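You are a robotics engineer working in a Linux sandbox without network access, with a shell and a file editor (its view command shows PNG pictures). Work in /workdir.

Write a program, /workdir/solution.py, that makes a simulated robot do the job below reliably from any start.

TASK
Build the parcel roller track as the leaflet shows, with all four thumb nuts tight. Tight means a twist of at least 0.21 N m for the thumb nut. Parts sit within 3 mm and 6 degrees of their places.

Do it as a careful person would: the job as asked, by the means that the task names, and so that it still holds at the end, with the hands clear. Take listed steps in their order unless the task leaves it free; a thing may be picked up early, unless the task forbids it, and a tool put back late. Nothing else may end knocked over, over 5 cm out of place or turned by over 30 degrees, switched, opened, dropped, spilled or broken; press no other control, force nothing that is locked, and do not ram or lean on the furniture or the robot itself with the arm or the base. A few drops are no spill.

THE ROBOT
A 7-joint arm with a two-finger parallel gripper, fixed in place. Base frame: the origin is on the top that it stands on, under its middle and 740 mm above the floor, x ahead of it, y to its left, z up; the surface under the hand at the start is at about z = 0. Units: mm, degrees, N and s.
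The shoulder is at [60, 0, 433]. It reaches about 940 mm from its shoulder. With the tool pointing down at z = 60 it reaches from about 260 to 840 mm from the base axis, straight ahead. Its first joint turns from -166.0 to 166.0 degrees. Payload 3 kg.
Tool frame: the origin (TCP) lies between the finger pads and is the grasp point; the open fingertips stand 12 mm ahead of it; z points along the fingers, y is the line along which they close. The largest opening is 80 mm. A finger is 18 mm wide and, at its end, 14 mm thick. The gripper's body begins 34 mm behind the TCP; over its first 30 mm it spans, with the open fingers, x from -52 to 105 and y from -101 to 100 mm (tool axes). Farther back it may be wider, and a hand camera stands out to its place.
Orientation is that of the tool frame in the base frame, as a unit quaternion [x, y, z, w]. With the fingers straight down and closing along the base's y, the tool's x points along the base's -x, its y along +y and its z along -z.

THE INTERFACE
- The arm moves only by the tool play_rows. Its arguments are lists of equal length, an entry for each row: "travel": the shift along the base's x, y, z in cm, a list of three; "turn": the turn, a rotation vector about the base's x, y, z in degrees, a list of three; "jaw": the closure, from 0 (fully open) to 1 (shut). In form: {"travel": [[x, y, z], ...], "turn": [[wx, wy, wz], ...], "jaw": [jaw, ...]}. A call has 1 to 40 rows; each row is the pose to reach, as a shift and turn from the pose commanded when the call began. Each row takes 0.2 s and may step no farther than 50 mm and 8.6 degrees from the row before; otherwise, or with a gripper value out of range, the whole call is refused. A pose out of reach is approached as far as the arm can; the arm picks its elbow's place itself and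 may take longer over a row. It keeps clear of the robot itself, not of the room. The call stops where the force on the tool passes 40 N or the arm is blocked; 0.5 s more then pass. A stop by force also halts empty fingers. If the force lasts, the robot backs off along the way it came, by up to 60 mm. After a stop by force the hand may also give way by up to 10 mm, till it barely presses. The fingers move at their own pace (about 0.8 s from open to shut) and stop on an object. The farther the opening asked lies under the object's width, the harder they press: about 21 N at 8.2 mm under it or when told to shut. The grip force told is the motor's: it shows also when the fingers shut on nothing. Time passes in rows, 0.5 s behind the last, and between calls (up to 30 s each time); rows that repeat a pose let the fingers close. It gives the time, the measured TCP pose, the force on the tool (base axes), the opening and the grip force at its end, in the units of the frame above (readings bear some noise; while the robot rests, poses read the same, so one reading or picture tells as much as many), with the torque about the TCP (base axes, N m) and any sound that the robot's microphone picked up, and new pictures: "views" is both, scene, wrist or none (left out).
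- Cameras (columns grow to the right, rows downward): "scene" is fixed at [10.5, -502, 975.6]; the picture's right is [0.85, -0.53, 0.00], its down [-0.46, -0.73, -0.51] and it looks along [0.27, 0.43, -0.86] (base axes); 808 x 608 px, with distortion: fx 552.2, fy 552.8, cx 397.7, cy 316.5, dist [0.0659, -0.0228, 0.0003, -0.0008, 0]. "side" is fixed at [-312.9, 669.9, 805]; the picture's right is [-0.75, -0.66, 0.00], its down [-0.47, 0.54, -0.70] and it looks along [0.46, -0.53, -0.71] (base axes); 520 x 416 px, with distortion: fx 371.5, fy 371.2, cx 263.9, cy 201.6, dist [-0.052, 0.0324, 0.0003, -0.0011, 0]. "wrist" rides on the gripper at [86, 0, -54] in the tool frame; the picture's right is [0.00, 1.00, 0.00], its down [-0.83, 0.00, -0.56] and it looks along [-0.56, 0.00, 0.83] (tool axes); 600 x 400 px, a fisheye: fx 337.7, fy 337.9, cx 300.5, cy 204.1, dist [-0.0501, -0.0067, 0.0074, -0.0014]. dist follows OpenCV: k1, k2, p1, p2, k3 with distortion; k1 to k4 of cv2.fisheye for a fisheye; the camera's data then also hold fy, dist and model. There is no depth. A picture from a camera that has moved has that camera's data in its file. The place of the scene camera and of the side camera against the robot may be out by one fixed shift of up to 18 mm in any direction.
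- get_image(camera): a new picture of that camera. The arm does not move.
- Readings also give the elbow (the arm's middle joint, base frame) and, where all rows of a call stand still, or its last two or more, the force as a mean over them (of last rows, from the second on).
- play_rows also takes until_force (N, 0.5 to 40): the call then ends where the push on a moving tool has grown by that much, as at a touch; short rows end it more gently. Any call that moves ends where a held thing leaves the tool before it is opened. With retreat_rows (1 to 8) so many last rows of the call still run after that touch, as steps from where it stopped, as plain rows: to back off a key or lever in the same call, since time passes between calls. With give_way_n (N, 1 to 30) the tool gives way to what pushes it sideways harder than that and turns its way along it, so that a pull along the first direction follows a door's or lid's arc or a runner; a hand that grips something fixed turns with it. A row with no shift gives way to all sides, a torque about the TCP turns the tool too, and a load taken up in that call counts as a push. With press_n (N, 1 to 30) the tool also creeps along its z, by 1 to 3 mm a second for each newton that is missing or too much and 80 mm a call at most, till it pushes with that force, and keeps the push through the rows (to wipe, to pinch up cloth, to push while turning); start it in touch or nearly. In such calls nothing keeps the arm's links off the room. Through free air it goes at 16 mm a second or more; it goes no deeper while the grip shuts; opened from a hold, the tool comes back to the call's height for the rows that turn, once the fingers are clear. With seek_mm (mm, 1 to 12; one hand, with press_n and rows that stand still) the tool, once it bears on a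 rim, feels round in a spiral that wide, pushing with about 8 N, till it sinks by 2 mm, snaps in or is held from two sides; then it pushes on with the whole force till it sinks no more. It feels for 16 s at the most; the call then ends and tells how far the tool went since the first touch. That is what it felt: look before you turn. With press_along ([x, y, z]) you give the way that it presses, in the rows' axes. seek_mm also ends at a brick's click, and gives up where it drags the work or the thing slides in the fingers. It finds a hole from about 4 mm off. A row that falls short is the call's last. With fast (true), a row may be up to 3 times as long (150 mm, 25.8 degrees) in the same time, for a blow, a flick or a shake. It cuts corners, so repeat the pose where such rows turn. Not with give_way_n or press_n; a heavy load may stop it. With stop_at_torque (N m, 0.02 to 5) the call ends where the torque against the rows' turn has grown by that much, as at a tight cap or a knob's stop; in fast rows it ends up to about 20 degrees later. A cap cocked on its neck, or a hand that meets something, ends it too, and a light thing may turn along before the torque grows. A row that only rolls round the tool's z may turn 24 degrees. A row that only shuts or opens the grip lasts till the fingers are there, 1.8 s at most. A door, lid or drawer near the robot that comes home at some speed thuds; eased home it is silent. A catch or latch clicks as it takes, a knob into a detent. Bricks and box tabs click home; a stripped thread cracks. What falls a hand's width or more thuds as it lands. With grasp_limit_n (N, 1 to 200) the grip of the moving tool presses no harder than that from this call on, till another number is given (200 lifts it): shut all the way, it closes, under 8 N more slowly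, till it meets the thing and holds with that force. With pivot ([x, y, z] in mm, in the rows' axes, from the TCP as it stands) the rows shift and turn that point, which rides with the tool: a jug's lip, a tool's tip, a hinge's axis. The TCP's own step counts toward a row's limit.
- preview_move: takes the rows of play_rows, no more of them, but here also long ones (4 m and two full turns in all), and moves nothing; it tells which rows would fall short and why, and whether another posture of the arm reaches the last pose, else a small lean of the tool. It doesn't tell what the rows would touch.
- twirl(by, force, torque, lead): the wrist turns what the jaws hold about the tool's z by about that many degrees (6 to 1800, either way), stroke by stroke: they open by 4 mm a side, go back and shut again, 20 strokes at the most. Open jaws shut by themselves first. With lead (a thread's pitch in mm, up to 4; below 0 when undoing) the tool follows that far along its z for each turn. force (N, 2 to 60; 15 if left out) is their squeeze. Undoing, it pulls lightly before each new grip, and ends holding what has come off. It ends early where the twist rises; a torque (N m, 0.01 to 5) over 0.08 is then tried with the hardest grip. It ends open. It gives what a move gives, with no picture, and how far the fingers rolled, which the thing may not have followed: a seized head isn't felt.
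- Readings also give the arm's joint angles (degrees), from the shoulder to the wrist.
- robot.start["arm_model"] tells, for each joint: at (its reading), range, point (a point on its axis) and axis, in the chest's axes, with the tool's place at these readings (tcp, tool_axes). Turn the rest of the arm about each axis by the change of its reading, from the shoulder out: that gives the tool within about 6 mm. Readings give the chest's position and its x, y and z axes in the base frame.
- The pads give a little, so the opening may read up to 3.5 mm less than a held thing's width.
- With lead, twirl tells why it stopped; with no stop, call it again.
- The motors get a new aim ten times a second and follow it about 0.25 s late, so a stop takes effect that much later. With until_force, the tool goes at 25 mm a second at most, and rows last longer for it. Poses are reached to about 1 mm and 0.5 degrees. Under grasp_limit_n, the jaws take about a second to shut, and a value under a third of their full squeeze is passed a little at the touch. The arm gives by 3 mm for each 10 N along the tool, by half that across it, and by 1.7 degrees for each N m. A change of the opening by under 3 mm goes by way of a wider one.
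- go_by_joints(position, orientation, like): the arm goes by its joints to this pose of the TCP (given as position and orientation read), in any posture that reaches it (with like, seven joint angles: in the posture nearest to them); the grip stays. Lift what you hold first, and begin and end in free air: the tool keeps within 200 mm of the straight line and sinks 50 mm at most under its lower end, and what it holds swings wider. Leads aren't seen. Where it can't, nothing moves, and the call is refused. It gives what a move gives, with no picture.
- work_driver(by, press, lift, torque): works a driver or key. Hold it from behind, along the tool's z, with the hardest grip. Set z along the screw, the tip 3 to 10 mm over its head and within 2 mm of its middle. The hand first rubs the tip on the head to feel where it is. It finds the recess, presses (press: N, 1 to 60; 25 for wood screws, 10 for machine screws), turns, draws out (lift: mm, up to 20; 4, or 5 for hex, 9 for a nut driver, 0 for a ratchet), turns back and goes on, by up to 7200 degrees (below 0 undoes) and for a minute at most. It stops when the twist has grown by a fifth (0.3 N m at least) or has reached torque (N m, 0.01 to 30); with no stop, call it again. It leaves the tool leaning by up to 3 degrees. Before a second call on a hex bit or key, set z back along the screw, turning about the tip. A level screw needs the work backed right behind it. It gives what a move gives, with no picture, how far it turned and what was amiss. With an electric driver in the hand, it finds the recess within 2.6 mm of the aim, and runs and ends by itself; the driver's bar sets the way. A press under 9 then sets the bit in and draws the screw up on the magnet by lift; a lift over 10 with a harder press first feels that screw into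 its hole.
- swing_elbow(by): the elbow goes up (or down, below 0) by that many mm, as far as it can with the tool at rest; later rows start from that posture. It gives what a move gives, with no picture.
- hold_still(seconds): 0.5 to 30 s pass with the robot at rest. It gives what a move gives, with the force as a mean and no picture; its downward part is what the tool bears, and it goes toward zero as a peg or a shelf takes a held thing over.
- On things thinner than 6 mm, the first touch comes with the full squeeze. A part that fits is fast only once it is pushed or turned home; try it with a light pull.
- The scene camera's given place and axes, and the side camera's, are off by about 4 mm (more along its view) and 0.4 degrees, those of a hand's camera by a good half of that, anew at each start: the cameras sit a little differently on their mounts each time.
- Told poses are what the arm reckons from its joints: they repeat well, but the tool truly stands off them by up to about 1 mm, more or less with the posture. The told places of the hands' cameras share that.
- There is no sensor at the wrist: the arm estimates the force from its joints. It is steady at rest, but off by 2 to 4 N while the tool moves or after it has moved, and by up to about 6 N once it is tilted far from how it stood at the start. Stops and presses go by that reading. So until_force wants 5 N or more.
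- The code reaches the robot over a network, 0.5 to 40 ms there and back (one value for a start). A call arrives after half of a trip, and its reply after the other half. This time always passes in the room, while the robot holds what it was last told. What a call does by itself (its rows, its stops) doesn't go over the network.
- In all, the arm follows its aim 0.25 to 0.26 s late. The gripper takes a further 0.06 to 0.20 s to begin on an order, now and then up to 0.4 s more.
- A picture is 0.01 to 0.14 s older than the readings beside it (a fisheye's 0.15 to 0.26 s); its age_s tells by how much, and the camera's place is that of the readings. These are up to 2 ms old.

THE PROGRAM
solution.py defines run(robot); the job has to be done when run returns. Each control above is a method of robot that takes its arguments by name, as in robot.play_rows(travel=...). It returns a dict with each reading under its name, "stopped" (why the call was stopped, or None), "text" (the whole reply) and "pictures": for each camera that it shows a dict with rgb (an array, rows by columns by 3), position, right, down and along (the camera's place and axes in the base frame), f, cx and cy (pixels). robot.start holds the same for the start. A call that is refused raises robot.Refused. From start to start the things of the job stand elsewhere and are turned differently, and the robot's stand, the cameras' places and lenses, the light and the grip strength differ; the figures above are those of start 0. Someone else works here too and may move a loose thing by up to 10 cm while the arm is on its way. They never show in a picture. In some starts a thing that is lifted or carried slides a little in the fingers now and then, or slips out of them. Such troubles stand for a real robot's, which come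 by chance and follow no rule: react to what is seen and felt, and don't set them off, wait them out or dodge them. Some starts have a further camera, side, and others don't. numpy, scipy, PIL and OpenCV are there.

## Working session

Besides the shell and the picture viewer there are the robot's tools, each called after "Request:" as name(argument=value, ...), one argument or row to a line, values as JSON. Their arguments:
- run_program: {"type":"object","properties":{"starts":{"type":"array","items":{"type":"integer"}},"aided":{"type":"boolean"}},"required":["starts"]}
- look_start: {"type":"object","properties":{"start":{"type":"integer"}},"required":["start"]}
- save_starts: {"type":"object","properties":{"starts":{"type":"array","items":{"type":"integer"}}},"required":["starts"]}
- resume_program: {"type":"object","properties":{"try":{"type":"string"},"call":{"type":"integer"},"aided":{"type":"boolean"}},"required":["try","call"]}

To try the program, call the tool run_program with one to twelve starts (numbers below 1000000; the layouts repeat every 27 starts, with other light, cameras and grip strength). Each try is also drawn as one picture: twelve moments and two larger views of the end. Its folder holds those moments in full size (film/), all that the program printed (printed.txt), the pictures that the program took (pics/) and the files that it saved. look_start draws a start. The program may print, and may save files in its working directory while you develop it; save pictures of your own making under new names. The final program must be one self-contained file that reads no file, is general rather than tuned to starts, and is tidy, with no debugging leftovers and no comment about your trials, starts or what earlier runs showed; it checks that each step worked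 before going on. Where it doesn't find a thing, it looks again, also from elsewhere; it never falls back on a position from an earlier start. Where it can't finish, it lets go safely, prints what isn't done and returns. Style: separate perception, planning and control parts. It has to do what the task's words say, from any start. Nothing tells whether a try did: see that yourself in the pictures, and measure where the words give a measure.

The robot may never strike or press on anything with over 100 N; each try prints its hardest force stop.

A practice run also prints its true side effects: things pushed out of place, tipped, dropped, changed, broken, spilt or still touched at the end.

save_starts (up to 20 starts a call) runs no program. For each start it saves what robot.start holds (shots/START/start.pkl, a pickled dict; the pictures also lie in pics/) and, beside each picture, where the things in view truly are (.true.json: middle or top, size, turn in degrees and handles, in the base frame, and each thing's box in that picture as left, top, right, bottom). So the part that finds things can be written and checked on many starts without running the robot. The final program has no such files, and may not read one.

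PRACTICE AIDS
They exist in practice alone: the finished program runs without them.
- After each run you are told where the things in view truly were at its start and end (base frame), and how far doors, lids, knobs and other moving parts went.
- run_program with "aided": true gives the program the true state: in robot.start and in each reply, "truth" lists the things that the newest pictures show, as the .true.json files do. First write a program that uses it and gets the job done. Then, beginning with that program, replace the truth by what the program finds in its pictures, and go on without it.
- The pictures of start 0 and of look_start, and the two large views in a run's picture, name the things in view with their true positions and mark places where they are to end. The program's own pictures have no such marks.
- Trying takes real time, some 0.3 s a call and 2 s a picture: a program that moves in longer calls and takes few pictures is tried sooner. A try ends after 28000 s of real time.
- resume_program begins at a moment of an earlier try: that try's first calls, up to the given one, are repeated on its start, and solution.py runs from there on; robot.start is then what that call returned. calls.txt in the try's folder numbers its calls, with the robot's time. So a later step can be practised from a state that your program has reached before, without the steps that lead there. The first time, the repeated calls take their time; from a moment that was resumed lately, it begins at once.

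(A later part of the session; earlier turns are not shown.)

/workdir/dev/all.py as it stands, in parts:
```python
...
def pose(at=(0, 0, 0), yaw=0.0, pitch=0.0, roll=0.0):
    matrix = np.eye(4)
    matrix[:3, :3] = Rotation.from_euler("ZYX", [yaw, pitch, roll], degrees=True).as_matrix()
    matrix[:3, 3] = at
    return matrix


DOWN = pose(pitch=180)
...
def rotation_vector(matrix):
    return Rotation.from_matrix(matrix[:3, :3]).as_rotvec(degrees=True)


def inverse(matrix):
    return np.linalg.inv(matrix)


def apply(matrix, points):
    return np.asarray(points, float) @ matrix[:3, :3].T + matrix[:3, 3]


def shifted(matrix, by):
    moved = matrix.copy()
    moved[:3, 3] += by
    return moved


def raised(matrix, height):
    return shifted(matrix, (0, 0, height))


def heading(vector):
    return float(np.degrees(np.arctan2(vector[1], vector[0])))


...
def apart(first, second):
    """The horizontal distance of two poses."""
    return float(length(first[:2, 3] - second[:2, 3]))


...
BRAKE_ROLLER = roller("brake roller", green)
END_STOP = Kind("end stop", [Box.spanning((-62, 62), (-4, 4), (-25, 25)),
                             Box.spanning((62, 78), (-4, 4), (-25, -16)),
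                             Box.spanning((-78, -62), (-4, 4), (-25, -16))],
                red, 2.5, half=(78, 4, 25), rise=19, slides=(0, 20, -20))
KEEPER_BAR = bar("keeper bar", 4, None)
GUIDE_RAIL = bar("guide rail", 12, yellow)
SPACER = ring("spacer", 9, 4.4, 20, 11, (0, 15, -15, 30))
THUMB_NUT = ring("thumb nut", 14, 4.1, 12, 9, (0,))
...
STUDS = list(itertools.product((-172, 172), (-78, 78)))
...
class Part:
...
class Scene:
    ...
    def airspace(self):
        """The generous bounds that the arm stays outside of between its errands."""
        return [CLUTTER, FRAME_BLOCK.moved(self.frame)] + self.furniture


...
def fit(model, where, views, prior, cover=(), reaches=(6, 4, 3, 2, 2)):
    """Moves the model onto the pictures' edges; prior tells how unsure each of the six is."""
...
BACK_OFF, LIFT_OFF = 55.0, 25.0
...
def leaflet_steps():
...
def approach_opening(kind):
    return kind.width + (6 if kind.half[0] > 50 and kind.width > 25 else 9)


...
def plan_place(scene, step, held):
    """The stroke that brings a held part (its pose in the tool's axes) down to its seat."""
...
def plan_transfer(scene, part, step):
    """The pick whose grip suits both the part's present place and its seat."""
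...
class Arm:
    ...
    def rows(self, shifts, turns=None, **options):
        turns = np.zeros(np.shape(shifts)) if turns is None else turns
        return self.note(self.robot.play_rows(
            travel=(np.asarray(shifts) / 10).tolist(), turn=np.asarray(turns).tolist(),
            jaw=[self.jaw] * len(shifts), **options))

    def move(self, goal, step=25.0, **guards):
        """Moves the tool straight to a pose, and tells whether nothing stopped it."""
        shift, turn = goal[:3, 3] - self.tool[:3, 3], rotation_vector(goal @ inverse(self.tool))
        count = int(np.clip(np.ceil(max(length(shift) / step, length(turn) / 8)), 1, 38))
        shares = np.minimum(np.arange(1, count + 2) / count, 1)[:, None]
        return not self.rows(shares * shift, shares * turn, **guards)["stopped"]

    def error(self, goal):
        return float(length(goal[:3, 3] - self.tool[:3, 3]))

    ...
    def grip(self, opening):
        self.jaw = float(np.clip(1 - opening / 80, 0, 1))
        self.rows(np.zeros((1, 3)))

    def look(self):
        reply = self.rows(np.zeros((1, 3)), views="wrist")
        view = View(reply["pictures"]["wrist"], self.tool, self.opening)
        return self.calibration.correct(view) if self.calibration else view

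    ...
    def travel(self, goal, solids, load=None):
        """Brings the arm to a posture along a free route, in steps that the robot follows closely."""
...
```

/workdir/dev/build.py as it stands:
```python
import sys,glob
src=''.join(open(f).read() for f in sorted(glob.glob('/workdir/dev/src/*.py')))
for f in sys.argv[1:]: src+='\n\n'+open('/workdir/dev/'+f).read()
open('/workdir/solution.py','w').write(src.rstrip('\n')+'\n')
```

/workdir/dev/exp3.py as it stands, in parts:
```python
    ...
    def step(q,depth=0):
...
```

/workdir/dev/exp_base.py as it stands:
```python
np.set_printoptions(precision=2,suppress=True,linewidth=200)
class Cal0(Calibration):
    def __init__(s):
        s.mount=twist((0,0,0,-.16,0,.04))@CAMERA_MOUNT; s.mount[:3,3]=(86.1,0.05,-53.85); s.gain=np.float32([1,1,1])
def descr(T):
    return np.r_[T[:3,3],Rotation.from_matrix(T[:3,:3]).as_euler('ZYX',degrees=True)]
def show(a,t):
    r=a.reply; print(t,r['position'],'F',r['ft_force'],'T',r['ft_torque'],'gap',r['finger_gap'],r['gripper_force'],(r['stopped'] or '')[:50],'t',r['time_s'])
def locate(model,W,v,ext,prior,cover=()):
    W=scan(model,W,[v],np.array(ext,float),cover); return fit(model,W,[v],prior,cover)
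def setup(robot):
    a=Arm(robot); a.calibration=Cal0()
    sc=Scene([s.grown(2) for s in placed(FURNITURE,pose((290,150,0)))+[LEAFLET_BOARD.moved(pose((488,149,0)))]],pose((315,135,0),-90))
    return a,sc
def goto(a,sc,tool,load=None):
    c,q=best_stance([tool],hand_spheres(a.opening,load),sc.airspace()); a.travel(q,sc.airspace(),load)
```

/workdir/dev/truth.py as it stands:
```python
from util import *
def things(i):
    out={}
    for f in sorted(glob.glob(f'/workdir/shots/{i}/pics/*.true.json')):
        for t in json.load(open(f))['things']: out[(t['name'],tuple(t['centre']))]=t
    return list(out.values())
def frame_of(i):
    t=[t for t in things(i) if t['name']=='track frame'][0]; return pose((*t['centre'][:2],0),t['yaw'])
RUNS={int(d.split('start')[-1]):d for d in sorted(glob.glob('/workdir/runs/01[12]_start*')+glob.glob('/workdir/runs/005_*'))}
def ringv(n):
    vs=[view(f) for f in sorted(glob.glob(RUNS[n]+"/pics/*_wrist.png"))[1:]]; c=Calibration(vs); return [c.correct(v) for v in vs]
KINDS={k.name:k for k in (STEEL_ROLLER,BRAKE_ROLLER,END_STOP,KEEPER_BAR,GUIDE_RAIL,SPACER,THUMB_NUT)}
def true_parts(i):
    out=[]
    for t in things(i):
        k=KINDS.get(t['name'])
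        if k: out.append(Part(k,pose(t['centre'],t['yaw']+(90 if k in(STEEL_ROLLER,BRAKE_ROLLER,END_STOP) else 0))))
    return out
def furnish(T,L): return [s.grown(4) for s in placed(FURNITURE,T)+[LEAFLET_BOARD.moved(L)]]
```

View /workdir/start0/pics/000_scene.png

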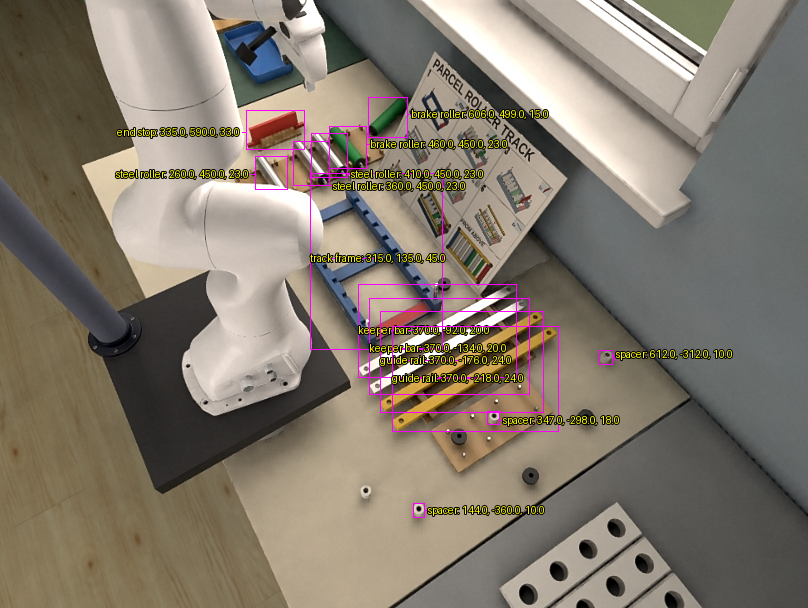

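```bash
cd /workdir/runs/022_start0; cat printed.txt | cut -c1-220; ls; wc -l calls.txt; tail -12 calls.txt | cut -c1-200
```

```text
  place 8.0 [  4.  23.  32. 152. 125. -14. -92.] 14
  hover hand [-0.22  0.08  0.79  0.28 -0.35 -0.  ] 0.48 frame [314.12 135.09  -0.12 -90.08  -0.11  -0.2 ] 0.62 [0.07 0.07 0.02]
  err [0.24 0.98 0.44] [ 0.01 -0.02  0.1 ]
  entry hand [-0.06  0.03  0.15 -0.02 -0.09  0.  ] 0.51 frame [314.45 135.11   0.39 -90.07  -0.02  -0.14] 0.62 [0.07 0.06 0.03]
  corr [0.59 0.91 0.87] [0.09 0.01 0.13]
  down left 0.2 [314.7, 107.0, 49.7] F [-1.9, -8.6, 1.5] T [-0.23, 0.2, 0.1] gap 29.2 20.3  t 135.3
  down hand [ 0.02 -0.    0.   -0.01 -0.01 -0.  ] 0.47 frame [314.48 135.09   0.4  -90.15  -0.1   -0.17] 0.62 [0.07 0.06 0.03]
end stop [335.41 589.62  33.02  -0.05  -0.    -0.  ] 0.56 cost 4.9 [ 66.  43.  -1. 102.   2.  35.  64.]
  gap 7.8
  place 4.5 [-24.  17.  31. 152. 146. -15.  38.] 2
  hover hand [ 0.73  0.07 -0.59 -0.12 -0.47 -0.  ] 0.55 frame [314.35 135.14  -0.24 -90.09  -0.09   0.14] 0.58 [0.08 0.11 0.04]
  err [ 0.61 -0.27  0.26] [ 0.14 -0.49 -0.09]
  entry hand [-0.    0.03  0.17 -0.01 -0.03 -0.  ] 0.53 frame [314.25 135.1   -0.11 -90.15  -0.15   0.05] 0.6 [0.07 0.11 0.04]
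  corr [ 0.47 -0.2   0.37] [ 0.08 -0.43 -0.14]
  down left 2.4 [314.2, -11.9, 79.1] F [-0.2, -0.6, -0.2] T [0.15, 0.3, 0.09] gap 7.8 21.1 stopped in row 8: the force on the tool changed by t 178.3
  down hand [-0.95  0.06  0.74  0.03  1.45 -0.  ] 0.49 frame [314.23 135.13  -0.11 -90.11  -0.12   0.11] 0.61 [0.08 0.12 0.05]
keeper bar [ 370.   -133.96   19.77   -0.12   -0.     -0.  ] 0.7 cost 12.5 [-25.  20.   0. 166.   1.  -6. -26.]
  gap 18.3
  place 5.7 [  35.   19.  -10.  159. -125.   -4. -119.] 36
  hover hand [ 0.    0.07  0.28 -0.   -0.04  0.  ] 0.69 frame [314.89 134.45  -0.54 -90.26   0.03  -0.09] 0.67 [0.28 0.49 0.12]
  err [-0.11  0.48 -0.64] [ 0.07  0.09 -0.18]
  entry hand [ 0.    0.03  0.07  0.01 -0.08 -0.  ] 0.74 frame [315.81 131.82  -1.18 -90.09   0.08  -0.07] 0.67 [0.33 0.57 0.13]
  corr [ 0.71 -2.43 -1.32] [ 0.2   0.07 -0.02]
  down left 15.1 [237.6, 153.7, 95.7] F [1.1, 0.6, 0.2] T [-0.15, 0.24, 0.05] gap 18.3 20.7 stopped in row 3: the force on the tool changed by t 221.1
  down hand [ 0.   -0.01 -0.04  0.   -0.42  0.  ] 0.73 frame [315.59 132.33  -1.13 -90.14   0.03  -0.05] 0.69 [0.31 0.57 0.13]
keeper bar [370.   -91.99  19.8    0.08   0.     0.  ] 0.69 cost 10.0 [-14.  23.  -1. 149.  -8.  20.  -6.]
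  gap 18.3
  place 1.6 [ 61.  22. -27. 153.   0.  14. -54.] 22
  hover hand [ 0.    0.01 -0.03  0.13 -0.04  0.  ] 0.64 frame [313.5  134.57   0.19 -90.45   0.    -0.02] 0.61 [1.74 0.76 0.25]
  err [ 0.18 -0.42 -0.16] [ 0.22 -0.32  0.1 ]
  entry hand [ 0.    0.   -0.24 -0.02  0.2  -0.  ] 0.64 frame [313.13 134.24  -0.33 -90.4   -0.    -0.01] 0.63 [1.9  0.8  0.19]
  corr [-0.24 -0.8  -0.28] [ 0.41 -0.33  0.17]
  down left 19.0 [391.9, 179.5, 87.6] F [-0.4, 0.8, -0.7] T [0.01, -0.06, 0.21] gap 18.3 20.8 stopped in row 9: the force on the tool changed by t 258.7
  down hand [-0.    0.   -0.12 -0.08  0.19 -0.  ] 0.7 frame [313.86 131.24  -0.08 -90.22   0.01  -0.01] 0.66 [3.   0.94 0.23]
spacer [ 611.29 -312.06   10.01   -0.      0.      0.  ] 0.56 cost 4.7 [-44.  44.  13. 116.  -1.   9. -35.]
  gap 16.8
  place 0.6 [  60.   15.   -1.  153.    6.   26. -176.] 2
  hover hand [-0.4   0.07  0.31 -0.    0.34 -0.01] 0.7 frame [314.39 134.15  -0.63 -90.08  -0.11   0.04] 0.54 [0.13 0.09 0.04]
  err [-0.43  0.1  -0.83] [ 0.09 -0.08 -0.12]
  entry hand [0.7  0.01 0.43 0.   0.59 0.04] 0.6 frame [315.   134.48  -0.06 -89.91  -0.19   0.11] 0.54 [0.15 0.13 0.05]
  corr [ 0.09  0.9  -1.04] [-0.42  0.26  0.05]
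  down left 46.1 [237.6, 307.6, 112.0] F [1.0, -0.2, 0.7] T [0.13, 0.17, -0.05] gap 16.4 21.0 stopped in row 2: the force on the tool changed by t 301.6
  down hand [ 1.64 -0.06 -0.28 -0.    0.12 -0.  ] 0.23 frame [315.14 134.76   0.07 -89.97  -0.24   0.08] 0.56 [0.19 0.12 0.04]
spacer [ 143.77 -359.82    9.99    0.      0.      0.  ] 0.57 cost 1.0 [-77.  23.  -0. 157.   0.   0. -77.]
  gap 16.8
  place 0.5 [ 41.  22.   1. 144.  -2.  13.  94.] 2
  hover hand [-0.01  0.13  0.51 -0.    0.12 -0.06] 0.64 frame [315.48 135.78   1.4  -90.05   0.23   0.02] 0.49 [0.12 0.16 0.06]
  err [ 0.1   0.25 -0.08] [-0.03 -0.05  0.01]
  entry hand [ 0.01  0.   -0.07 -0.    0.25 -0.05] 0.54 frame [313.87 134.67  -0.37 -90.25  -0.09  -0.15] 0.62 [0.13 0.11 0.04]
  corr [-0.76 -0.74 -2.89] [-0.52 -0.07 -0.19]
  down left 25.1 [393.0, 306.3, 91.4] F [-0.4, 0.6, 0.3] T [0.05, 0.1, 0.24] gap 16.8 21.0 stopped in row 14: the force on the tool changed b t 338.8
  down hand [ 0.05  0.01 -0.01 -0.    0.05 -0.01] 0.56 frame [314.66 134.72   0.13 -90.08  -0.09  -0.03] 0.56 [0.11 0.17 0.07]
spacer [ 346.97 -298.07   18.02   -0.     -0.      0.  ] 0.71 cost 5.9 [ -47.   27.    0.  138.    6.   30. -173.]
  gap 16.8
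refused [ -3.   9.   9. 152. 123.  -2. -22.] [ -2.  23.  10. 156. 148. -18.  10.]
  place 3.0 [ -2.  23.  10. 156. 148. -18.  10.] 2
  hover hand [-0.16  0.07  0.44 -0.   -0.09 -0.02] 0.6 frame [313.84 135.49  -0.04 -89.98   0.04  -0.02] 0.53 [0.3  0.39 0.13]
  err [ 0.   -0.19 -0.7 ] [-0.24 -0.13  0.02]
  entry hand [-0.65  0.2   0.53 -0.   -0.3   0.01] 0.35 frame [312.92 134.53  -1.03 -90.08   0.08  -0.03] 0.46 [0.37 0.35 0.13]
  corr [-1.99 -1.25 -2.32] [ 0.05 -0.38 -0.22]
  down left 45.9 [234.0, -37.0, 110.2] F [0.4, 0.0, 1.8] T [0.04, -0.08, 0.08] gap 16.4 20.9 stopped in row 3: the force on the tool changed by t 389.3
  down hand [-0.66 -0.14  0.39 -0.   -0.83  0.02] 0.42 frame [313.48 135.05  -0.62 -90.08   0.03  -0.03] 0.52 [0.42 0.46 0.14]
spacer [  83.08 -287.25   10.01   -0.      0.      0.  ] 0.65 cost 3.7 [-85.  19.  -0. 160.  -5.  16.  -0.]
  gap 16.4
  place 0.6 [ -9.  14.   2. 156.   1.  25.   2.] 2
  hover hand [ 0.28  0.12  0.3  -0.    0.3  -0.04] 0.6 frame [314.66 135.09  -0.27 -90.15   0.09   0.  ] 0.58 [0.15 0.34 0.1 ]
  err [-0.86  0.3  -0.54] [0.07 0.16 0.04]
  entry hand [-0.07  0.01  0.08 -0.    0.11 -0.04] 0.62 frame [314.52 135.23  -0.16 -90.11   0.09   0.01] 0.6 [0.1  0.3  0.08]
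  corr [-0.75  0.46 -0.41] [0.09 0.04 0.08]
  down left 25.0 [392.8, -37.3, 90.9] F [-0.7, -0.9, 0.7] T [0.08, -0.07, 0.09] gap 16.4 20.8 stopped in row 14: the force on the tool changed b t 428.4
  down hand [-0.05 -0.03  0.06 -0.    0.09 -0.06] 0.65 frame [314.16 135.43  -0.1  -90.02   0.02  -0.  ] 0.61 [0.08 0.29 0.08]
guide rail [ 369.99 -176.01   23.73   -0.05    0.     -0.  ] 0.7 cost 6.1 [-30.  21.  -0. 160.  -1.  -0. -29.]
  gap 18.7
  place 4.5 [  31.   18.   -9.  159. -135.   -4. -112.] 13
  hover hand [ 0.    0.16  0.3  -0.01 -0.03  0.  ] 0.76 frame [314.53 134.96  -0.15 -90.27   0.01   0.  ] 0.54 [1.2  0.78 0.18]
  err [-0.13  0.29 -0.08] [-0.12 -0.    0.07]
  entry hand [ 0.03  0.07 -1.46  0.1  -3.58 -0.01] 0.62 frame [314.93 134.6   -0.11 -90.29   0.01  -0.01] 0.57 [1.26 0.84 0.21]
  corr [ 0.12 -0.3   1.46] [ 3.45 -0.01 -0.06]
  down left 11.7 [236.8, 135.7, 99.3] F [-0.3, 1.6, 1.1] T [-0.15, -0.05, 0.23] gap 18.7 21.6 stopped in row 5: the force on the tool changed by t 464.1
  down hand [ 0.08 -0.34 -1.26 -0.47 -1.8   0.02] 0.48 frame [315.12 135.33  -0.35 -90.26   0.     0.  ] 0.54 [1.37 0.81 0.19]
guide rail [ 369.99 -217.96   23.73   -0.02    0.     -0.  ] 0.69 cost 1.2 [-34.  22.  -0. 156.   2.   2. -36.]
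  gap 18.7
  place 0.6 [ 22.  18.   0. 160.  -2.   2. -66.] 3
  hover hand [ 0.    0.15  0.08 -0.02 -0.06 -0.  ] 0.67 frame [313.56 135.77   0.08 -90.27   0.01  -0.  ] 0.65 [2.38 0.77 0.28]
  err [ 0.02 -0.19 -0.24] [0.03 0.09 0.16]
  entry hand [ 0.   -0.05 -0.11 -0.05  0.05 -0.  ] 0.66 frame [313.45 133.56  -0.05 -90.53   0.03  -0.01] 0.57 [2.17 0.8  0.2 ]
  corr [-0.13 -2.79 -0.27] [ 0.1   0.09 -0.05]
  down left 22.6 [392.4, 133.2, 99.3] F [0.3, -0.2, 0.7] T [0.12, 0.11, -0.11] gap 18.7 20.9 stopped in row 4: the force on the tool changed by t 499.2
  down hand [ 0.   -0.    0.11  0.01  0.26  0.  ] 0.67 frame [314.38 131.56   0.07 -90.61   0.02  -0.01] 0.56 [2.29 0.83 0.21]
thumb nut [436.95  -2.22   6.     0.    -0.    -0.  ] 0.06 cost 6.5 [ -1.  25.  -0. 154.   0.   1.  19.]
blocked [437.4, -2.3, 21.0] F [-0.3, -1.1, 1.1] T [0.21, 0.01, 0.13] gap 36.7 0.0 stopped in row 13: the force on the tool changed b t 512.3
  gap 25.4
  place 0.8 [  60.   15.   -0.  162.    0.    3. -170.] 0
  hover hand [-2.05 -0.29 -0.2   0.   -0.46  0.02] 0.14 frame [313.98 134.9   -0.09 -90.23   0.07  -0.08] 0.53 [0.11 0.13 0.05]
  err [ 0.66 -0.48  0.51] [-0.02 -0.04  0.22]
  entry hand [-1.13  0.01 -0.23  0.   -0.45 -0.02] 0.2 frame [314.65 134.67  -0.25 -90.07  -0.     0.  ] 0.51 [0.11 0.13 0.05]
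  corr [-0.11 -1.74  0.22] [ 0.24 -0.42  0.39]
  down left 13.9 [234.7, 303.7, 109.8] F [0.2, 0.6, 0.4] T [-0.03, 0.09, 0.0] gap 25.4 20.7 stopped in row 4: the force on the tool changed by t 535.4
  down hand [ 0.08  0.02  0.03  0.   -0.43 -0.01] 0.21 frame [314.52 134.73  -0.17 -90.08   0.     0.02] 0.52 [0.1  0.11 0.04]
calls.txt
film
film.png
pics
printed.txt
solution.py
412 calls.txt
401 526.0 s go_by_joints
402 526.7 s play_rows
403 527.7 s play_rows
404 528.6 s play_rows
405 529.6 s play_rows
406 530.5 s play_rows
407 531.2 s play_rows
408 532.2 s play_rows
409 533.2 s play_rows
410 534.1 s play_rows
411 535.4 s play_rows
412 536.1 s play_rows
```

```bash
cd /workdir/dev; cat exp8.py; python3 - <<'E'
from truth import *
for i in range(27):
    F=frame_of(i); print(i,F[:2,3],round(heading(F[:3,0])),[tuple(apply(F,(*s,0))[:2].round().astype(int).tolist()) for s in STUDS])
E
```

```text
import pickle
def run(robot):
    a,sc=setup(robot); rng=np.random.default_rng(0); log=[]; hand=hand_spheres(30,Part(BRAKE_ROLLER,inverse(DOWN)))
    for k in range(60):
        r=rng.uniform(165,300) if k%3 else rng.uniform(300,600); az=rng.uniform(-20,70)
        T=pose(SHOULDER*(1,1,0),az)@pose((r,0,rng.uniform(130,150)),rng.uniform(0,360),rng.choice([0,0,15,-15]))@DOWN
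        if gap(sc.airspace(),carried(T[None],hand),hand[:,3])[0]<10: continue
        c,q=best_stance([T],hand,sc.airspace())
        if q is None: continue
        try: route=plan_route(a.joints,q,hand,sc.airspace())
        except Trouble: log.append((a.joints,q,None,'noroute')); continue
        for j in route:
            q0=a.joints
            try: a.swing(j); log.append((q0,j,a.joints,a.reply['time_s']))
            except robot.Refused as e: log.append((q0,j,None,str(e))); break
    pickle.dump(log,open('log.pkl','wb'))
0 [315. 135.] -90 [(237, 307), (393, 307), (237, -37), (393, -37)]
1 [302. 137.] -84 [(206, 300), (362, 316), (242, -42), (398, -26)]
2 [304. 156.] -91 [(229, 329), (385, 327), (223, -15), (379, -17)]
3 [300. 245.] -90 [(222, 417), (378, 417), (222, 73), (378, 73)]
4 [323. 265.] -88 [(239, 434), (395, 440), (251, 90), (407, 96)]
5 [252. 318.] -90 [(174, 490), (330, 490), (174, 146), (330, 146)]
6 [342. 145.] -105 [(311, 331), (462, 291), (222, -1), (373, -41)]
7 [308. 139.] -94 [(242, 316), (398, 305), (218, -27), (374, -38)]
8 [312. 261.] -88 [(228, 430), (384, 436), (240, 86), (396, 92)]
9 [297. 170.] -91 [(222, 343), (378, 341), (216, -1), (372, -3)]
10 [355. 147.] -93 [(286, 323), (442, 315), (268, -21), (424, -29)]
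11 [300. 245.] -90 [(222, 417), (378, 417), (222, 73), (378, 73)]
12 [283. 353.] -86 [(193, 519), (349, 530), (217, 176), (373, 187)]
13 [446.  47.] -136 [(516, 223), (624, 110), (268, -16), (376, -129)]
14 [346. 317.] -89 [(265, 488), (421, 490), (271, 144), (427, 146)]
15 [346. 138.] -94 [(280, 315), (436, 304), (256, -28), (412, -39)]
16 [317. 302.] -96 [(257, 481), (413, 465), (221, 139), (377, 123)]
17 [285. 214.] 92 [(369, 45), (213, 39), (357, 389), (201, 383)]
18 [309. 239.] -94 [(243, 416), (399, 405), (219, 73), (375, 62)]
19 [356. 258.] -85 [(263, 423), (419, 436), (293, 80), (449, 93)]
20 [380. -40.] -132 [(437, 140), (553, 36), (207, -116), (323, -220)]
21 [333. 203.] -101 [(289, 387), (442, 357), (224, 49), (377, 19)]
22 [300. 261.] -90 [(222, 433), (378, 433), (222, 89), (378, 89)]
23 [302. 268.] -88 [(218, 437), (374, 443), (230, 93), (386, 99)]
24 [339. 345.] -86 [(249, 511), (405, 522), (273, 168), (429, 179)]
25 [347. 256.] -102 [(306, 440), (459, 408), (235, 104), (388, 72)]
26 [333.  36.] -88 [(249, 205), (405, 211), (261, -139), (417, -133)]
```

```bash
cd /workdir/dev; cat > exp9.py <<'E'
def run(robot):
    a,sc=setup(robot); steps=leaflet_steps(); sc.built=[Part(s.kind,s.seat) for s in steps[:4]]
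    held=inverse(DOWN)@pose((0,0,-2))
    e=plan_place(sc,steps[4],held); a.travel(e.joints,sc.airspace(),Part(BRAKE_ROLLER,held))
    G=raised(e.hover,-25); a.move(G)
    def p(t): print(t,(a.tool[:3,3]-G[:3,3]),rotation_vector(a.tool@inverse(G)),a.force,a.joints.round())
    p('start')
    for k in range(2): a.rows(np.zeros((2,3))); p('still')
    for s in (0.5,0.5,0.5,0.5,-0.5,-0.5,-0.5,-0.5,1,1,-1,-1,2,-2):
        a.rows([(0,s,0)]*2); p(f'y{s}')
    for s in (0.5,0.5,0.5,-0.5,-0.5,-0.5,2,-2):
        a.rows([(s,0,0)]*2); p(f'x{s}')
    for k in range(4): a.move(G); p('move')
    a.rows([(1,0,0),(0,1,0),(-1,0,0),(0,-1,0),(.5,0,0),(0,.5,0),(-.5,0,0),(0,0,0),(0,0,0)]); p('dither')
    for k in range(2): a.move(G); p('move')
    print(a.reply['text'])
E
python3 build.py exp_base.py exp9.py
```

```text
(no output)
```

Request:
resume_program(
  try="006_start0",
  call=84,
)

```text
start 0: the program ran to its end; ended at 157 s after 38 calls; force stops 0; side effects: track roller is still touched; picture: runs/023_start0/film.png
truly, at the start (base frame, mm): track frame middle [315.0, 135.0, 45.0], turned -90.0 degrees; steel roller middle [93.0, 267.0, 15.0], turned 166.0 degrees; steel roller middle [260.0, 450.0, 23.0], turned 0.0 degrees; steel roller middle [65.0, 454.0, 15.0], turned -20.0 degrees; steel roller middle [360.0, 450.0, 23.0], turned 0.0 degrees; brake roller middle [460.0, 450.0, 23.0], turned 0.0 degrees; steel roller middle [410.0, 450.0, 23.0], turned 0.0 degrees; brake roller middle [606.0, 499.0, 15.0], turned 113.0 degrees; end stop middle [335.0, 590.0, 33.0], turned -90.0 degrees; keeper bar middle [370.0, -92.0, 20.0], turned 0.0 degrees; guide rail middle [370.0, -176.0, 24.0], turned 0.0 degrees; keeper bar middle [370.0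, -134.0, 20.0], turned 0.0 degrees; guide rail middle [370.0, -218.0, 24.0], turned 0.0 degrees; spacer middle [612.0, -312.0, 10.0], turned 106.0 degrees; spacer middle [144.0, -360.0, 10.0], turned -75.0 degrees; spacer middle [347.0, -298.0, 18.0], turned 135.0 degrees
truly, at the end (base frame, mm): track frame middle [315.0, 135.0, 45.0], turned -90.0 degrees; steel roller middle [93.0, 267.0, 15.0], turned 166.0 degrees; steel roller middle [314.0, 275.0, 34.0], turned -90.0 degrees; steel roller middle [313.0, 150.0, 34.0], turned -90.0 degrees; steel roller middle [314.0, 233.0, 34.0], turned -90.0 degrees; brake roller middle [313.0, 107.0, 103.0], turned -90.0 degrees; steel roller middle [313.0, 192.0, 34.0], turned -90.0 degrees; brake roller middle [606.0, 499.0, 15.0], turned 113.0 degrees; end stop middle [335.0, 590.0, 33.0], turned -90.0 degrees; keeper bar middle [370.0, -92.0, 20.0], turned 0.0 degrees; guide rail middle [370.0, -176.0, 24.0], turned 0.0 degrees; keeper bar middle [370.0, -134.0, 20.0], turned 0.0 degrees; guide rail middle [370.0, -218.0, 24.0], turned 0.0 degrees; spacer middle [612.0, -312.0, 10.0], turned 106.0 degrees; spacer middle [144.0, -360.0, 10.0], turned -75.0 degrees; spacer middle [347.0, -298.0, 18.0], turned 135.0 degrees
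y-0.5 [ 0.4  0.  -0.1] [-0.11  0.34 -0.  ] [ 0.  -0.2 -0.1] [ 19.  25.  18. 153. 115.  -8. -79.]
y1 [0.1 1.5 0.7] [-0.11  0.34 -0.  ] [ 0.4 -0.5 -0.5] [ 19.  25.  19. 153. 115.  -9. -79.]
y1 [0.1 1.4 0.6] [-0.11  0.34 -0.  ] [ 0.5 -0.4 -0.4] [ 19.  25.  19. 153. 115.  -9. -79.]
y-1 [0.1 1.4 0.6] [-0.11  0.34 -0.  ] [ 0.5 -0.4 -0.4] [ 19.  25.  19. 153. 115.  -9. -79.]
y-1 [-0.3  0.3  0.3] [-0.11  0.34 -0.  ] [ 0.4 -0.4 -1.1] [ 19.  25.  18. 153. 115.  -8. -79.]
y2 [ 0.3  1.6 -0.1] [-0.11  0.34 -0.  ] [ 0.  -0.1 -1.1] [ 19.  25.  19. 153. 115.  -9. -79.]
y-2 [-0.3  0.   0.4] [-0.11  0.23 -0.  ] [ 0.1  0.5 -0.7] [ 19.  25.  18. 153. 115.  -8. -79.]
x0.5 [-0.2  0.1  0.2] [-0.11  0.34 -0.  ] [-0.2  0.7 -0.9] [ 19.  25.  18. 153. 115.  -8. -79.]
x0.5 [ 0.7 -0.4 -0.1] [-0.11  0.34 -0.  ] [-0.1  0.7 -1.5] [ 19.  25.  18. 153. 115.  -8. -79.]
x0.5 [1.2 0.1 0.1] [-0.11  0.34 -0.  ] [-0.1  1.  -1.8] [ 18.  25.  19. 153. 115.  -9. -79.]
x-0.5 [1.3 0.1 0.2] [-0.11  0.34 -0.  ] [-0.1  0.8 -1.8] [ 18.  25.  19. 153. 115.  -9. -79.]
x-0.5 [ 0.7 -0.4  0.6] [-0.23  0.23 -0.  ] [ 0.4  0.2 -1. ] [ 19.  25.  19. 153. 115.  -9. -79.]
x-0.5 [0.5 0.  0.6] [-0.11  0.34 -0.  ] [ 0.2  0.1 -0.9] [ 19.  25.  19. 153. 115.  -9. -79.]
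x2 [2.1 0.3 0.2] [-0.11  0.34 -0.  ] [ 0.5 -0.3 -0.9] [ 18.  25.  19. 153. 114.  -9. -79.]
x-2 [-0.2 -0.3  0.6] [-0.11  0.34 -0.  ] [ 0.5 -0.4 -1.9] [ 19.  25.  19. 153. 115.  -8. -79.]
move [ 0.6  0.6 -0.1] [0.23 0.   0.  ] [-0.2  0.1 -0.6] [ 21.  25.  16. 153. 115.  -7. -79.]
move [-0.5 -0.7 -0.7] [-0.46 -0.11  0.11] [ 0.6  0.  -1.4] [ 24.  25.  15. 153. 116.  -7. -79.]
move [0.5 0.2 0.1] [ 0.34  0.   -0.46] [ 1.  -0.4 -1.3] [ 21.  24.  16. 153. 115.  -7. -79.]
move [-0.6  0.1  0.3] [0.34 0.   0.11] [ 0.5  0.  -1.3] [ 21.  24.  16. 153. 115.  -7. -79.]
dither [-0.6  0.2  0.7] [0.34 0.   0.  ] [ 0.6 -0.3 -1.5] [ 21.  24.  16. 153. 115.  -7. -79.]
move [ 0.5  0.1 -0.8] [-0.46 -0.11 -0.  ] [-0.4  0.  -0.6] [ 23.  25.  15. 153. 115.  -7. -79.]
move [-0.2 -0.6  0.4] [-0.11  0.34 -0.  ] [-0.5  0.  -1.7] [ 19.  25.  18. 153. 114.  -8. -78.]
time_s: 156.9
position: [314.8, 106.4, 104.4]
orientation: [0.0, 1.0, -0.001, -0.003]
ft_force: [-0.5, 0.0, -1.7]
ft_torque: [0.01, 0.06, 0.04]
finger_gap: 29.6
gripper_force: 21.0
joint angles: [19.1, 24.8, 18.5, 153.2, 114.1, -8.3, -78.3]
elbow: [244.2, 91.0, 686.9]
joints allow a turn about the tool's z of: [250.0, -150.0]
chest position: [-0.1, 0.0, 433.1]
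chest axes: [[1.0, 0.0, 0.0], [0.0, 1.0, 0.0], [0.0, 0.0, 1.0]]
```

```bash
cd /workdir/dev
cat > exp10.py <<'E'
def pick(a,sc,part,step):
    m=part.model
    for k in range(2):
        e=plan_transfer(sc,part,step); a.grip(approach_opening(m)); a.travel(e.joints,sc.airspace()); v=a.look()
        ring=m.half[0]<20; ext=(12,12,0,0,0,0) if ring else (0 if m.half[0]>100 else 4,4,0,0,0,2)
        f=locate(m,part.where,v,ext,(3,3,.3,0,0,0) if ring else (.1 if m.half[0]>100 else 3,3,.3,0,0,2)); d=f.where@inverse(part.where); moved=apart(f.where,part.where); part.where=f.where
        print(m.name,descr(f.where),round(f.support,2),'cost',round(e.cost,1),e.joints.round())
        if moved<8: break
    T=d@e.tool; a.move(T@pose((0,0,-BACK_OFF))); a.move(T,step=5,until_force=10); 
    if a.error(T)>2: show(a,'blocked')
    if a.error(T)>.8: a.move(T)
    a.grip(0); held=e.seat.copy(); held[:3,3]=(inverse(a.tool)@part.where)[:3,3]*(1,0,1)
    a.move(raised(T,LIFT_OFF)); a.move(d@e.hover); sc.loose.remove(part); print('  gap',a.opening)
    return held
def sight(a,sc,m,held,t):
    v=a.look(); long=m.half[0]>100; ring=m.half[0]<20
    g=fit(m,v.tool@held,[v],(.01 if long else 1,.3,1,.01 if not ring else .3,1,.01 if ring else .3))
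    print(' ',t,'hand',descr(inverse(v.tool@held)@g.where),round(g.support,2))
    return inverse(v.tool)@g.where
def dither(a,depth,radius,rows=18):
    k=np.arange(1,rows+1); r=radius*np.minimum(1,np.minimum(k,rows-k)/2); an=k*2*np.pi/6
    s=np.c_[r*np.cos(an),r*np.sin(an),-depth*k/rows]
    a.rows(np.vstack([s,s[-1]]),until_force=18)
def place(a,sc,step,held,off=(0,0,0),mode='dither'):
    m=step.kind; e=plan_place(sc,step,held); a.travel(e.joints,sc.airspace(),Part(m,held)); print('  place',round(e.cost,1),e.joints.round(),e.drop)
    held=sight(a,sc,m,held,'hover'); at=lambda h: raised(sc.frame@e.seat,h)@inverse(held)
    T=shifted(at(max(step.entry+2,e.drop)),off); a.move(T); print('  err',T[:3,3]-a.tool[:3,3],rotation_vector(T@inverse(a.tool)))
    if mode=='seek':
        a.rows(np.zeros((2,3)),press_n=6,seek_mm=4); print(a.reply['text'][:400].split('position')[0]); show(a,'  seek')
    elif step.entry>e.drop:
        dither(a,min(7,step.entry+2-e.drop),1.5); show(a,f'  dither left {a.tool[2,3]-at(step.entry)[2,3]:.1f}')
    sight(a,sc,m,held,'entered')
    T=raised(a.tool,at(e.drop)[2,3]-a.tool[2,3])
    if T[2,3]<a.tool[2,3]-1: a.move(T,step=4,until_force=12); show(a,f'  down left {a.tool[2,3]-T[2,3]:.1f}'); sight(a,sc,m,held,'down')
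    return e
def release(a,sc,step,e):
    a.grip(step.kind.width+4); a.move(raised(a.tool,e.hover[2,3]-a.tool[2,3])); a.look(); sc.built.append(Part(step.kind,step.seat))
def parts0():
    return [Part(END_STOP,pose((335,590,33),0))]+[Part(KEEPER_BAR,pose((370,y,20))) for y in (-134,-92)]+[Part(GUIDE_RAIL,pose((370,y,24))) for y in (-176,-218)]+[Part(SPACER,pose(c)) for c in ((612,-312,10),(144,-360,10),(347,-298,18),(84,-286,10))]+[Part(THUMB_NUT,pose(c)) for c in ((443,-5,6),(339,-414,6),(491,-385,6),(272,-293,14))]
E
cat > exp10r.py <<'E'
def run(robot):
    a,sc=setup(robot); sc.frame=pose((314.4,135.0,0),-90.08); steps=leaflet_steps(); sc.built=[Part(s.kind,s.seat) for s in steps[:4]]; sc.loose=parts0()
    e=place(a,sc,steps[4],inverse(DOWN)@pose((0,0,-2))); release(a,sc,steps[4],e)
    for i,st in enumerate(steps[7:17]):
        p=[p for p in sc.loose if p.model is st.kind][0]; h=pick(a,sc,p,st)
        if st.kind is THUMB_NUT: return
        e=place(a,sc,st,h,*({4:((2,2,0),'seek'),6:((0,0,0),'seek')}.get(i,())))
        release(a,sc,st,e)
E
python3 build.py exp_base.py exp10.py exp10r.py
```

```text
(no output)
```

Request:
resume_program(
  try="006_start0",
  call=84,
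)

```text
start 0: the program ran to its end; ended at 480 s after 239 calls; force stops 0; side effects: track nut is still touched; picture: runs/024_start0/film.png
truly, at the start (base frame, mm): track frame middle [315.0, 135.0, 45.0], turned -90.0 degrees; steel roller middle [93.0, 267.0, 15.0], turned 166.0 degrees; steel roller middle [260.0, 450.0, 23.0], turned 0.0 degrees; steel roller middle [65.0, 454.0, 15.0], turned -20.0 degrees; steel roller middle [360.0, 450.0, 23.0], turned 0.0 degrees; brake roller middle [460.0, 450.0, 23.0], turned 0.0 degrees; steel roller middle [410.0, 450.0, 23.0], turned 0.0 degrees; brake roller middle [606.0, 499.0, 15.0], turned 113.0 degrees; end stop middle [335.0, 590.0, 33.0], turned -90.0 degrees; keeper bar middle [370.0, -92.0, 20.0], turned 0.0 degrees; guide rail middle [370.0, -176.0, 24.0], turned 0.0 degrees; keeper bar middle [370.0, -134.0, 20.0], turned 0.0 degrees; guide rail middle [370.0, -218.0, 24.0], turned 0.0 degrees; spacer middle [612.0, -312.0, 10.0], turned 106.0 degrees; spacer middle [144.0, -360.0, 10.0], turned -75.0 degrees; spacer middle [347.0, -298.0, 18.0], turned 135.0 degrees
truly, at the end (base frame, mm): track frame middle [315.0, 135.0, 45.0], turned -90.0 degrees; steel roller middle [93.0, 267.0, 15.0], turned 166.0 degrees; steel roller middle [314.0, 275.0, 34.0], turned -90.0 degrees; steel roller middle [314.0, 150.0, 34.0], turned 90.0 degrees; steel roller middle [314.0, 233.0, 34.0], turned -90.0 degrees; brake roller middle [314.0, 107.0, 34.0], turned -90.0 degrees; steel roller middle [313.0, 192.0, 34.0], turned -90.0 degrees; brake roller middle [606.0, 499.0, 15.0], turned 113.0 degrees; end stop middle [313.0, -12.0, 55.0], turned -90.0 degrees; keeper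 bar middle [392.0, 135.0, 42.0], turned 90.0 degrees; guide rail middle [236.0, 136.0, 70.0], turned -90.0 degrees; keeper bar middle [237.0, 136.0, 42.0], turned -90.0 degrees; guide rail middle [392.0, 135.0, 70.0], turned 90.0 degrees; spacer middle [236.0, 308.0, 54.0], turned -8.0 degrees; spacer middle [392.0, 307.0, 54.0], turned -119.0 degrees; spacer middle [236.0, -36.0, 54.0], turned -129.0 degrees
.  10. 156. 148. -18.  10.] 2
  hover hand [-0.05  0.05  0.23  0.    0.31 -0.01] 0.61
  err [ 0.61 -0.22 -0.38] [-0.21  0.15  0.01]
  dither left -4.5 [236.0, -37.1, 105.7] F [-0.7, -1.2, 0.4] T [0.13, 0.03, 0.16] gap 16.4 20.7  t 361.2
  entered hand [ 0.17  0.03  0.14 -0.   -0.35  0.02] 0.69
  down left 24.4 [235.7, -36.7, 90.6] F [0.6, -0.7, 1.7] T [0.07, 0.16, 0.15] gap 16.4 21.2 stopped in row 6: the force on the tool changed by t 363.6
  down hand [ 0.15  0.01  0.18  0.   -0.14 -0.03] 0.55
spacer [  83.09 -287.03   10.01   -0.      0.      0.  ] 0.64 cost 3.7 [-85.  19.  -0. 160.  -5.  16.  -0.]
  gap 16.4
  place 0.6 [ -9.  14.   2. 156.   1.  25.   2.] 2
  hover hand [ 0.36  0.1   0.31 -0.    0.15 -0.08] 0.6
  err [ 0.11 -0.25 -0.42] [-0.07  0.31  0.13]
time_s: 395.5

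  seek [391.5, -36.6, 90.7] F [1.5, -0.3, 2.0] T [0.02, 0.21, 0.13] gap 16.4 21.2 stopped in row 2: it sank and bears again, or is h t 395.5
  entered hand [-0.08  0.    0.04 -0.    0.22 -0.02] 0.62
  down left 0.2 [391.9, -36.4, 66.8] F [0.8, -0.9, 0.6] T [0.01, 0.21, 0.17] gap 16.4 21.3  t 398.3
  down hand [-0.   -0.   -0.05 -0.    0.06 -0.05] 0.55
guide rail [ 369.99 -175.68   23.8    -0.06    0.     -0.  ] 0.7 cost 6.1 [-30.  21.  -0. 160.  -1.  -0. -29.]
  gap 18.7
  place 4.4 [ 42.  18.  10. 159. 137.  -4.   4.] 13
  hover hand [-0.    0.15 -0.01 -0.07 -0.1   0.  ] 0.69
  err [-0.25 -0.4  -0.09] [-0.15 -0.08  0.32]
  dither left -5.4 [236.3, 135.3, 95.2] F [-0.9, 0.2, -0.7] T [-0.05, -0.12, -0.01] gap 18.7 20.8  t 428.0
  entered hand [ 0.    0.01  0.2   0.06 -0.02 -0.  ] 0.74
  down left 0.5 [236.2, 135.2, 88.1] F [-0.4, 0.6, -0.7] T [-0.08, -0.03, 0.1] gap 18.7 21.2  t 429.8
  down hand [ 0.    0.01  0.22  0.06 -0.06 -0.  ] 0.75
guide rail [ 369.99 -217.63   23.73   -0.08    0.     -0.  ] 0.69 cost 1.2 [-34.  22.  -0. 156.   2.   2. -36.]
  gap 18.7
  place 0.6 [ 22.  17.  -0. 160.   0.   2. -68.] 3
  hover hand [ 0.    0.08 -0.21 -0.04 -0.08  0.  ] 0.66
  err [ 0.08  0.08 -0.11] [-0.32 -0.24  0.12]
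  dither left -4.4 [392.0, 134.7, 95.9] F [0.6, 0.3, 0.3] T [-0.02, 0.03, 0.17] gap 18.7 21.4  t 461.3
  entered hand [ 0.    0.04  0.13 -0.1   0.11 -0.  ] 0.66
  down left 2.1 [391.8, 134.7, 79.4] F [-0.1, 0.6, -0.6] T [-0.16, -0.06, 0.06] gap 18.7 20.3 stopped in row 6: the force on the tool changed by t 463.8
  down hand [-0.    0.07  0.27 -0.08  0.17 -0.  ] 0.69
thumb nut [442.12  -4.1    6.01  -0.     0.    -0.  ] 0.45 cost 6.9 [ -1.  25.  -0. 154.   0.   1.  19.]
  gap 25.7
```

```bash
cd /workdir/runs/024_start0; head -62 printed.txt | cut -c1-200; tail -3 calls.txt
```

```text
  place 8.0 [  4.  23.  31. 152. 125. -14. -92.] 14
  hover hand [-0.24  0.06  0.78  0.25 -0.33 -0.  ] 0.48
  err [-0.29  0.84  0.11] [ 0.34 -0.02  0.02]
  entered hand [-0.05  0.05  0.13  0.01 -0.09 -0.  ] 0.5
end stop [335.25 589.77  33.    -0.06  -0.    -0.  ] 0.57 cost 4.8 [ 66.  43.  -1. 102.   2.  35.  64.]
  gap 7.8
  place 4.6 [ -22.   17.   28.  152.  149.  -15. -144.] 2
  hover hand [ 0.89  0.17 -0.85  0.06 -0.59 -0.  ] 0.56
  err [-0.34  0.53  0.35] [ 0.23 -0.21  0.09]
  dither left -5.5 [313.7, -12.5, 79.0] F [0.2, 2.3, -0.7] T [-0.04, 0.14, 0.17] gap 7.8 21.4  t 166.2
  entered hand [ 0.16  0.01 -0.43  0.03 -0.1   0.  ] 0.52
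  down left 0.4 [313.9, -12.3, 76.9] F [0.4, 2.1, -0.5] T [-0.05, 0.05, 0.21] gap 7.8 20.5  t 167.8
  down hand [ 0.19  0.01 -0.54  0.05 -0.07  0.  ] 0.54
keeper bar [ 370.   -133.94   19.75   -0.07    0.     -0.  ] 0.7 cost 12.5 [-25.  20.   0. 166.   1.  -6. -26.]
  gap 18.3
  place 5.7 [  35.   19.  -10.  159. -125.   -4. -119.] 36
  hover hand [-0.    0.09  0.38  0.07  0.24  0.  ] 0.7
  err [-0.54  0.19 -0.19] [-0.15  0.08  0.18]
  dither left -5.3 [236.8, 156.7, 90.5] F [-0.2, -0.7, -0.2] T [0.04, 0.05, 0.06] gap 18.3 20.8  t 205.1
  entered hand [-0.   -0.    0.06 -0.15 -0.14  0.  ] 0.74
  down left 0.3 [236.9, 157.2, 82.1] F [0.5, -0.2, 0.4] T [0.0, 0.13, 0.02] gap 18.3 21.5  t 207.2
  down hand [-0.    0.01 -0.06 -0.17 -0.09  0.  ] 0.73
keeper bar [370.   -92.06  19.8    0.01   0.    -0.  ] 0.68 cost 9.9 [-14.  23.  -1. 149.  -8.  20.  -6.]
  gap 18.7
  place 1.6 [ 62.  22. -27. 153.   1.  14. -54.] 22
  hover hand [ 0.   -0.08 -0.05  0.13 -0.09  0.  ] 0.62
  err [0.19 0.79 0.23] [ 0.01 -0.19  0.3 ]
  dither left -4.9 [392.6, 179.7, 90.4] F [0.4, 0.3, -0.9] T [0.06, 0.08, -0.03] gap 18.7 21.2  t 237.8
  entered hand [ 0.    0.09 -0.16 -0.08  0.18 -0.  ] 0.69
  down left -0.3 [392.7, 179.7, 67.0] F [0.2, 0.5, 0.5] T [0.13, 0.26, 0.14] gap 18.7 20.7  t 240.5
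  down hand [ 0.    0.12 -0.02 -0.02 -0.01 -0.  ] 0.76
spacer [ 610.99 -312.11    9.99    0.      0.     -0.  ] 0.56 cost 4.7 [-44.  44.  13. 116.  -1.   9. -35.]
  gap 16.8
  place 0.6 [  61.   16.   -1.  153.    6.   27. -176.] 2
  hover hand [ 0.01  0.05  0.5  -0.    0.33 -0.02] 0.69
  err [-0.44 -0.13  0.3 ] [-0.15 -0.33  0.09]
  dither left -5.8 [237.3, 308.2, 105.1] F [0.1, -0.8, 0.7] T [0.12, 0.06, 0.18] gap 17.2 20.8  t 278.8
  entered hand [-0.22  0.    0.04 -0.    0.45 -0.09] 0.62
  down left 24.2 [237.3, 308.7, 91.1] F [0.1, -0.6, 0.9] T [0.08, 0.21, 0.16] gap 17.2 21.1 stopped in row 6: the force on the tool changed by t 281.2
  down hand [-0.08  0.08  0.38 -0.   -0.38  0.04] 0.6
spacer [ 143.54 -359.69    9.98    0.      0.      0.  ] 0.56 cost 1.0 [-77.  23.  -0. 157.   0.   0. -77.]
  gap 16.8
  place 0.4 [ 41.  22.   1. 144.  -2.  13.  94.] 2
  hover hand [-0.01  0.11  0.47 -0.    0.03 -0.01] 0.6
  err [-0.13 -0.33  0.54] [ 0.14 -0.23  0.23]
time_s: 316.5

  seek [392.5, 306.6, 64.7] F [-0.2, 0.2, 1.0] T [-0.01, 0.19, 0.05] gap 16.4 21.1 stopped in row 2: it sank and bears again, or is h t 316.5
  entered hand [ 0.02 -0.06  0.19 -0.    0.43 -0.02] 0.53
spacer [ 347.01 -298.15   18.05   -0.     -0.     -0.  ] 0.7 cost 5.9 [ -47.   27.    0.  138.    6.   30. -173.]
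  gap 16.8
refused [ -1.   9.   6. 153. 124.  -1. -22.] [ -2.  23.  10. 156. 148. -18.  10.]
  place 3.0 [ -2.  23.  10. 156. 148. -18.  10.] 2
  hover hand [-0.05  0.05  0.23  0.    0.31 -0.01] 0.61
  err [ 0.61 -0.22 -0.38] [-0.21  0.15  0.01]
  dither left -4.5 [236.0, -37.1, 105.7] F [-0.7, -1.2, 0.4] T [0.13, 0.03, 0.16] gap 16.4 20.7  t 361.2
  entered hand [ 0.17  0.03  0.14 -0.   -0.35  0.02] 0.69
  down left 24.4 [235.7, -36.7, 90.6] F [0.6, -0.7, 1.7] T [0.07, 0.16, 0.15] gap 16.4 21.2 stopped in row 6: the force on the tool changed by t 363.6
  down hand [ 0.15  0.01  0.18  0.   -0.14 -0.03] 0.55
spacer [  83.09 -287.03   10.01   -0.      0.      0.  ] 0.64 cost 3.7 [-85.  19.  -0. 160.  -5.  16.  -0.]
  gap 16.4
  place 0.6 [ -9.  14.   2. 156.   1.  25.   2.] 2
320 477.9 s play_rows
321 478.9 s play_rows
322 480.2 s play_rows
```

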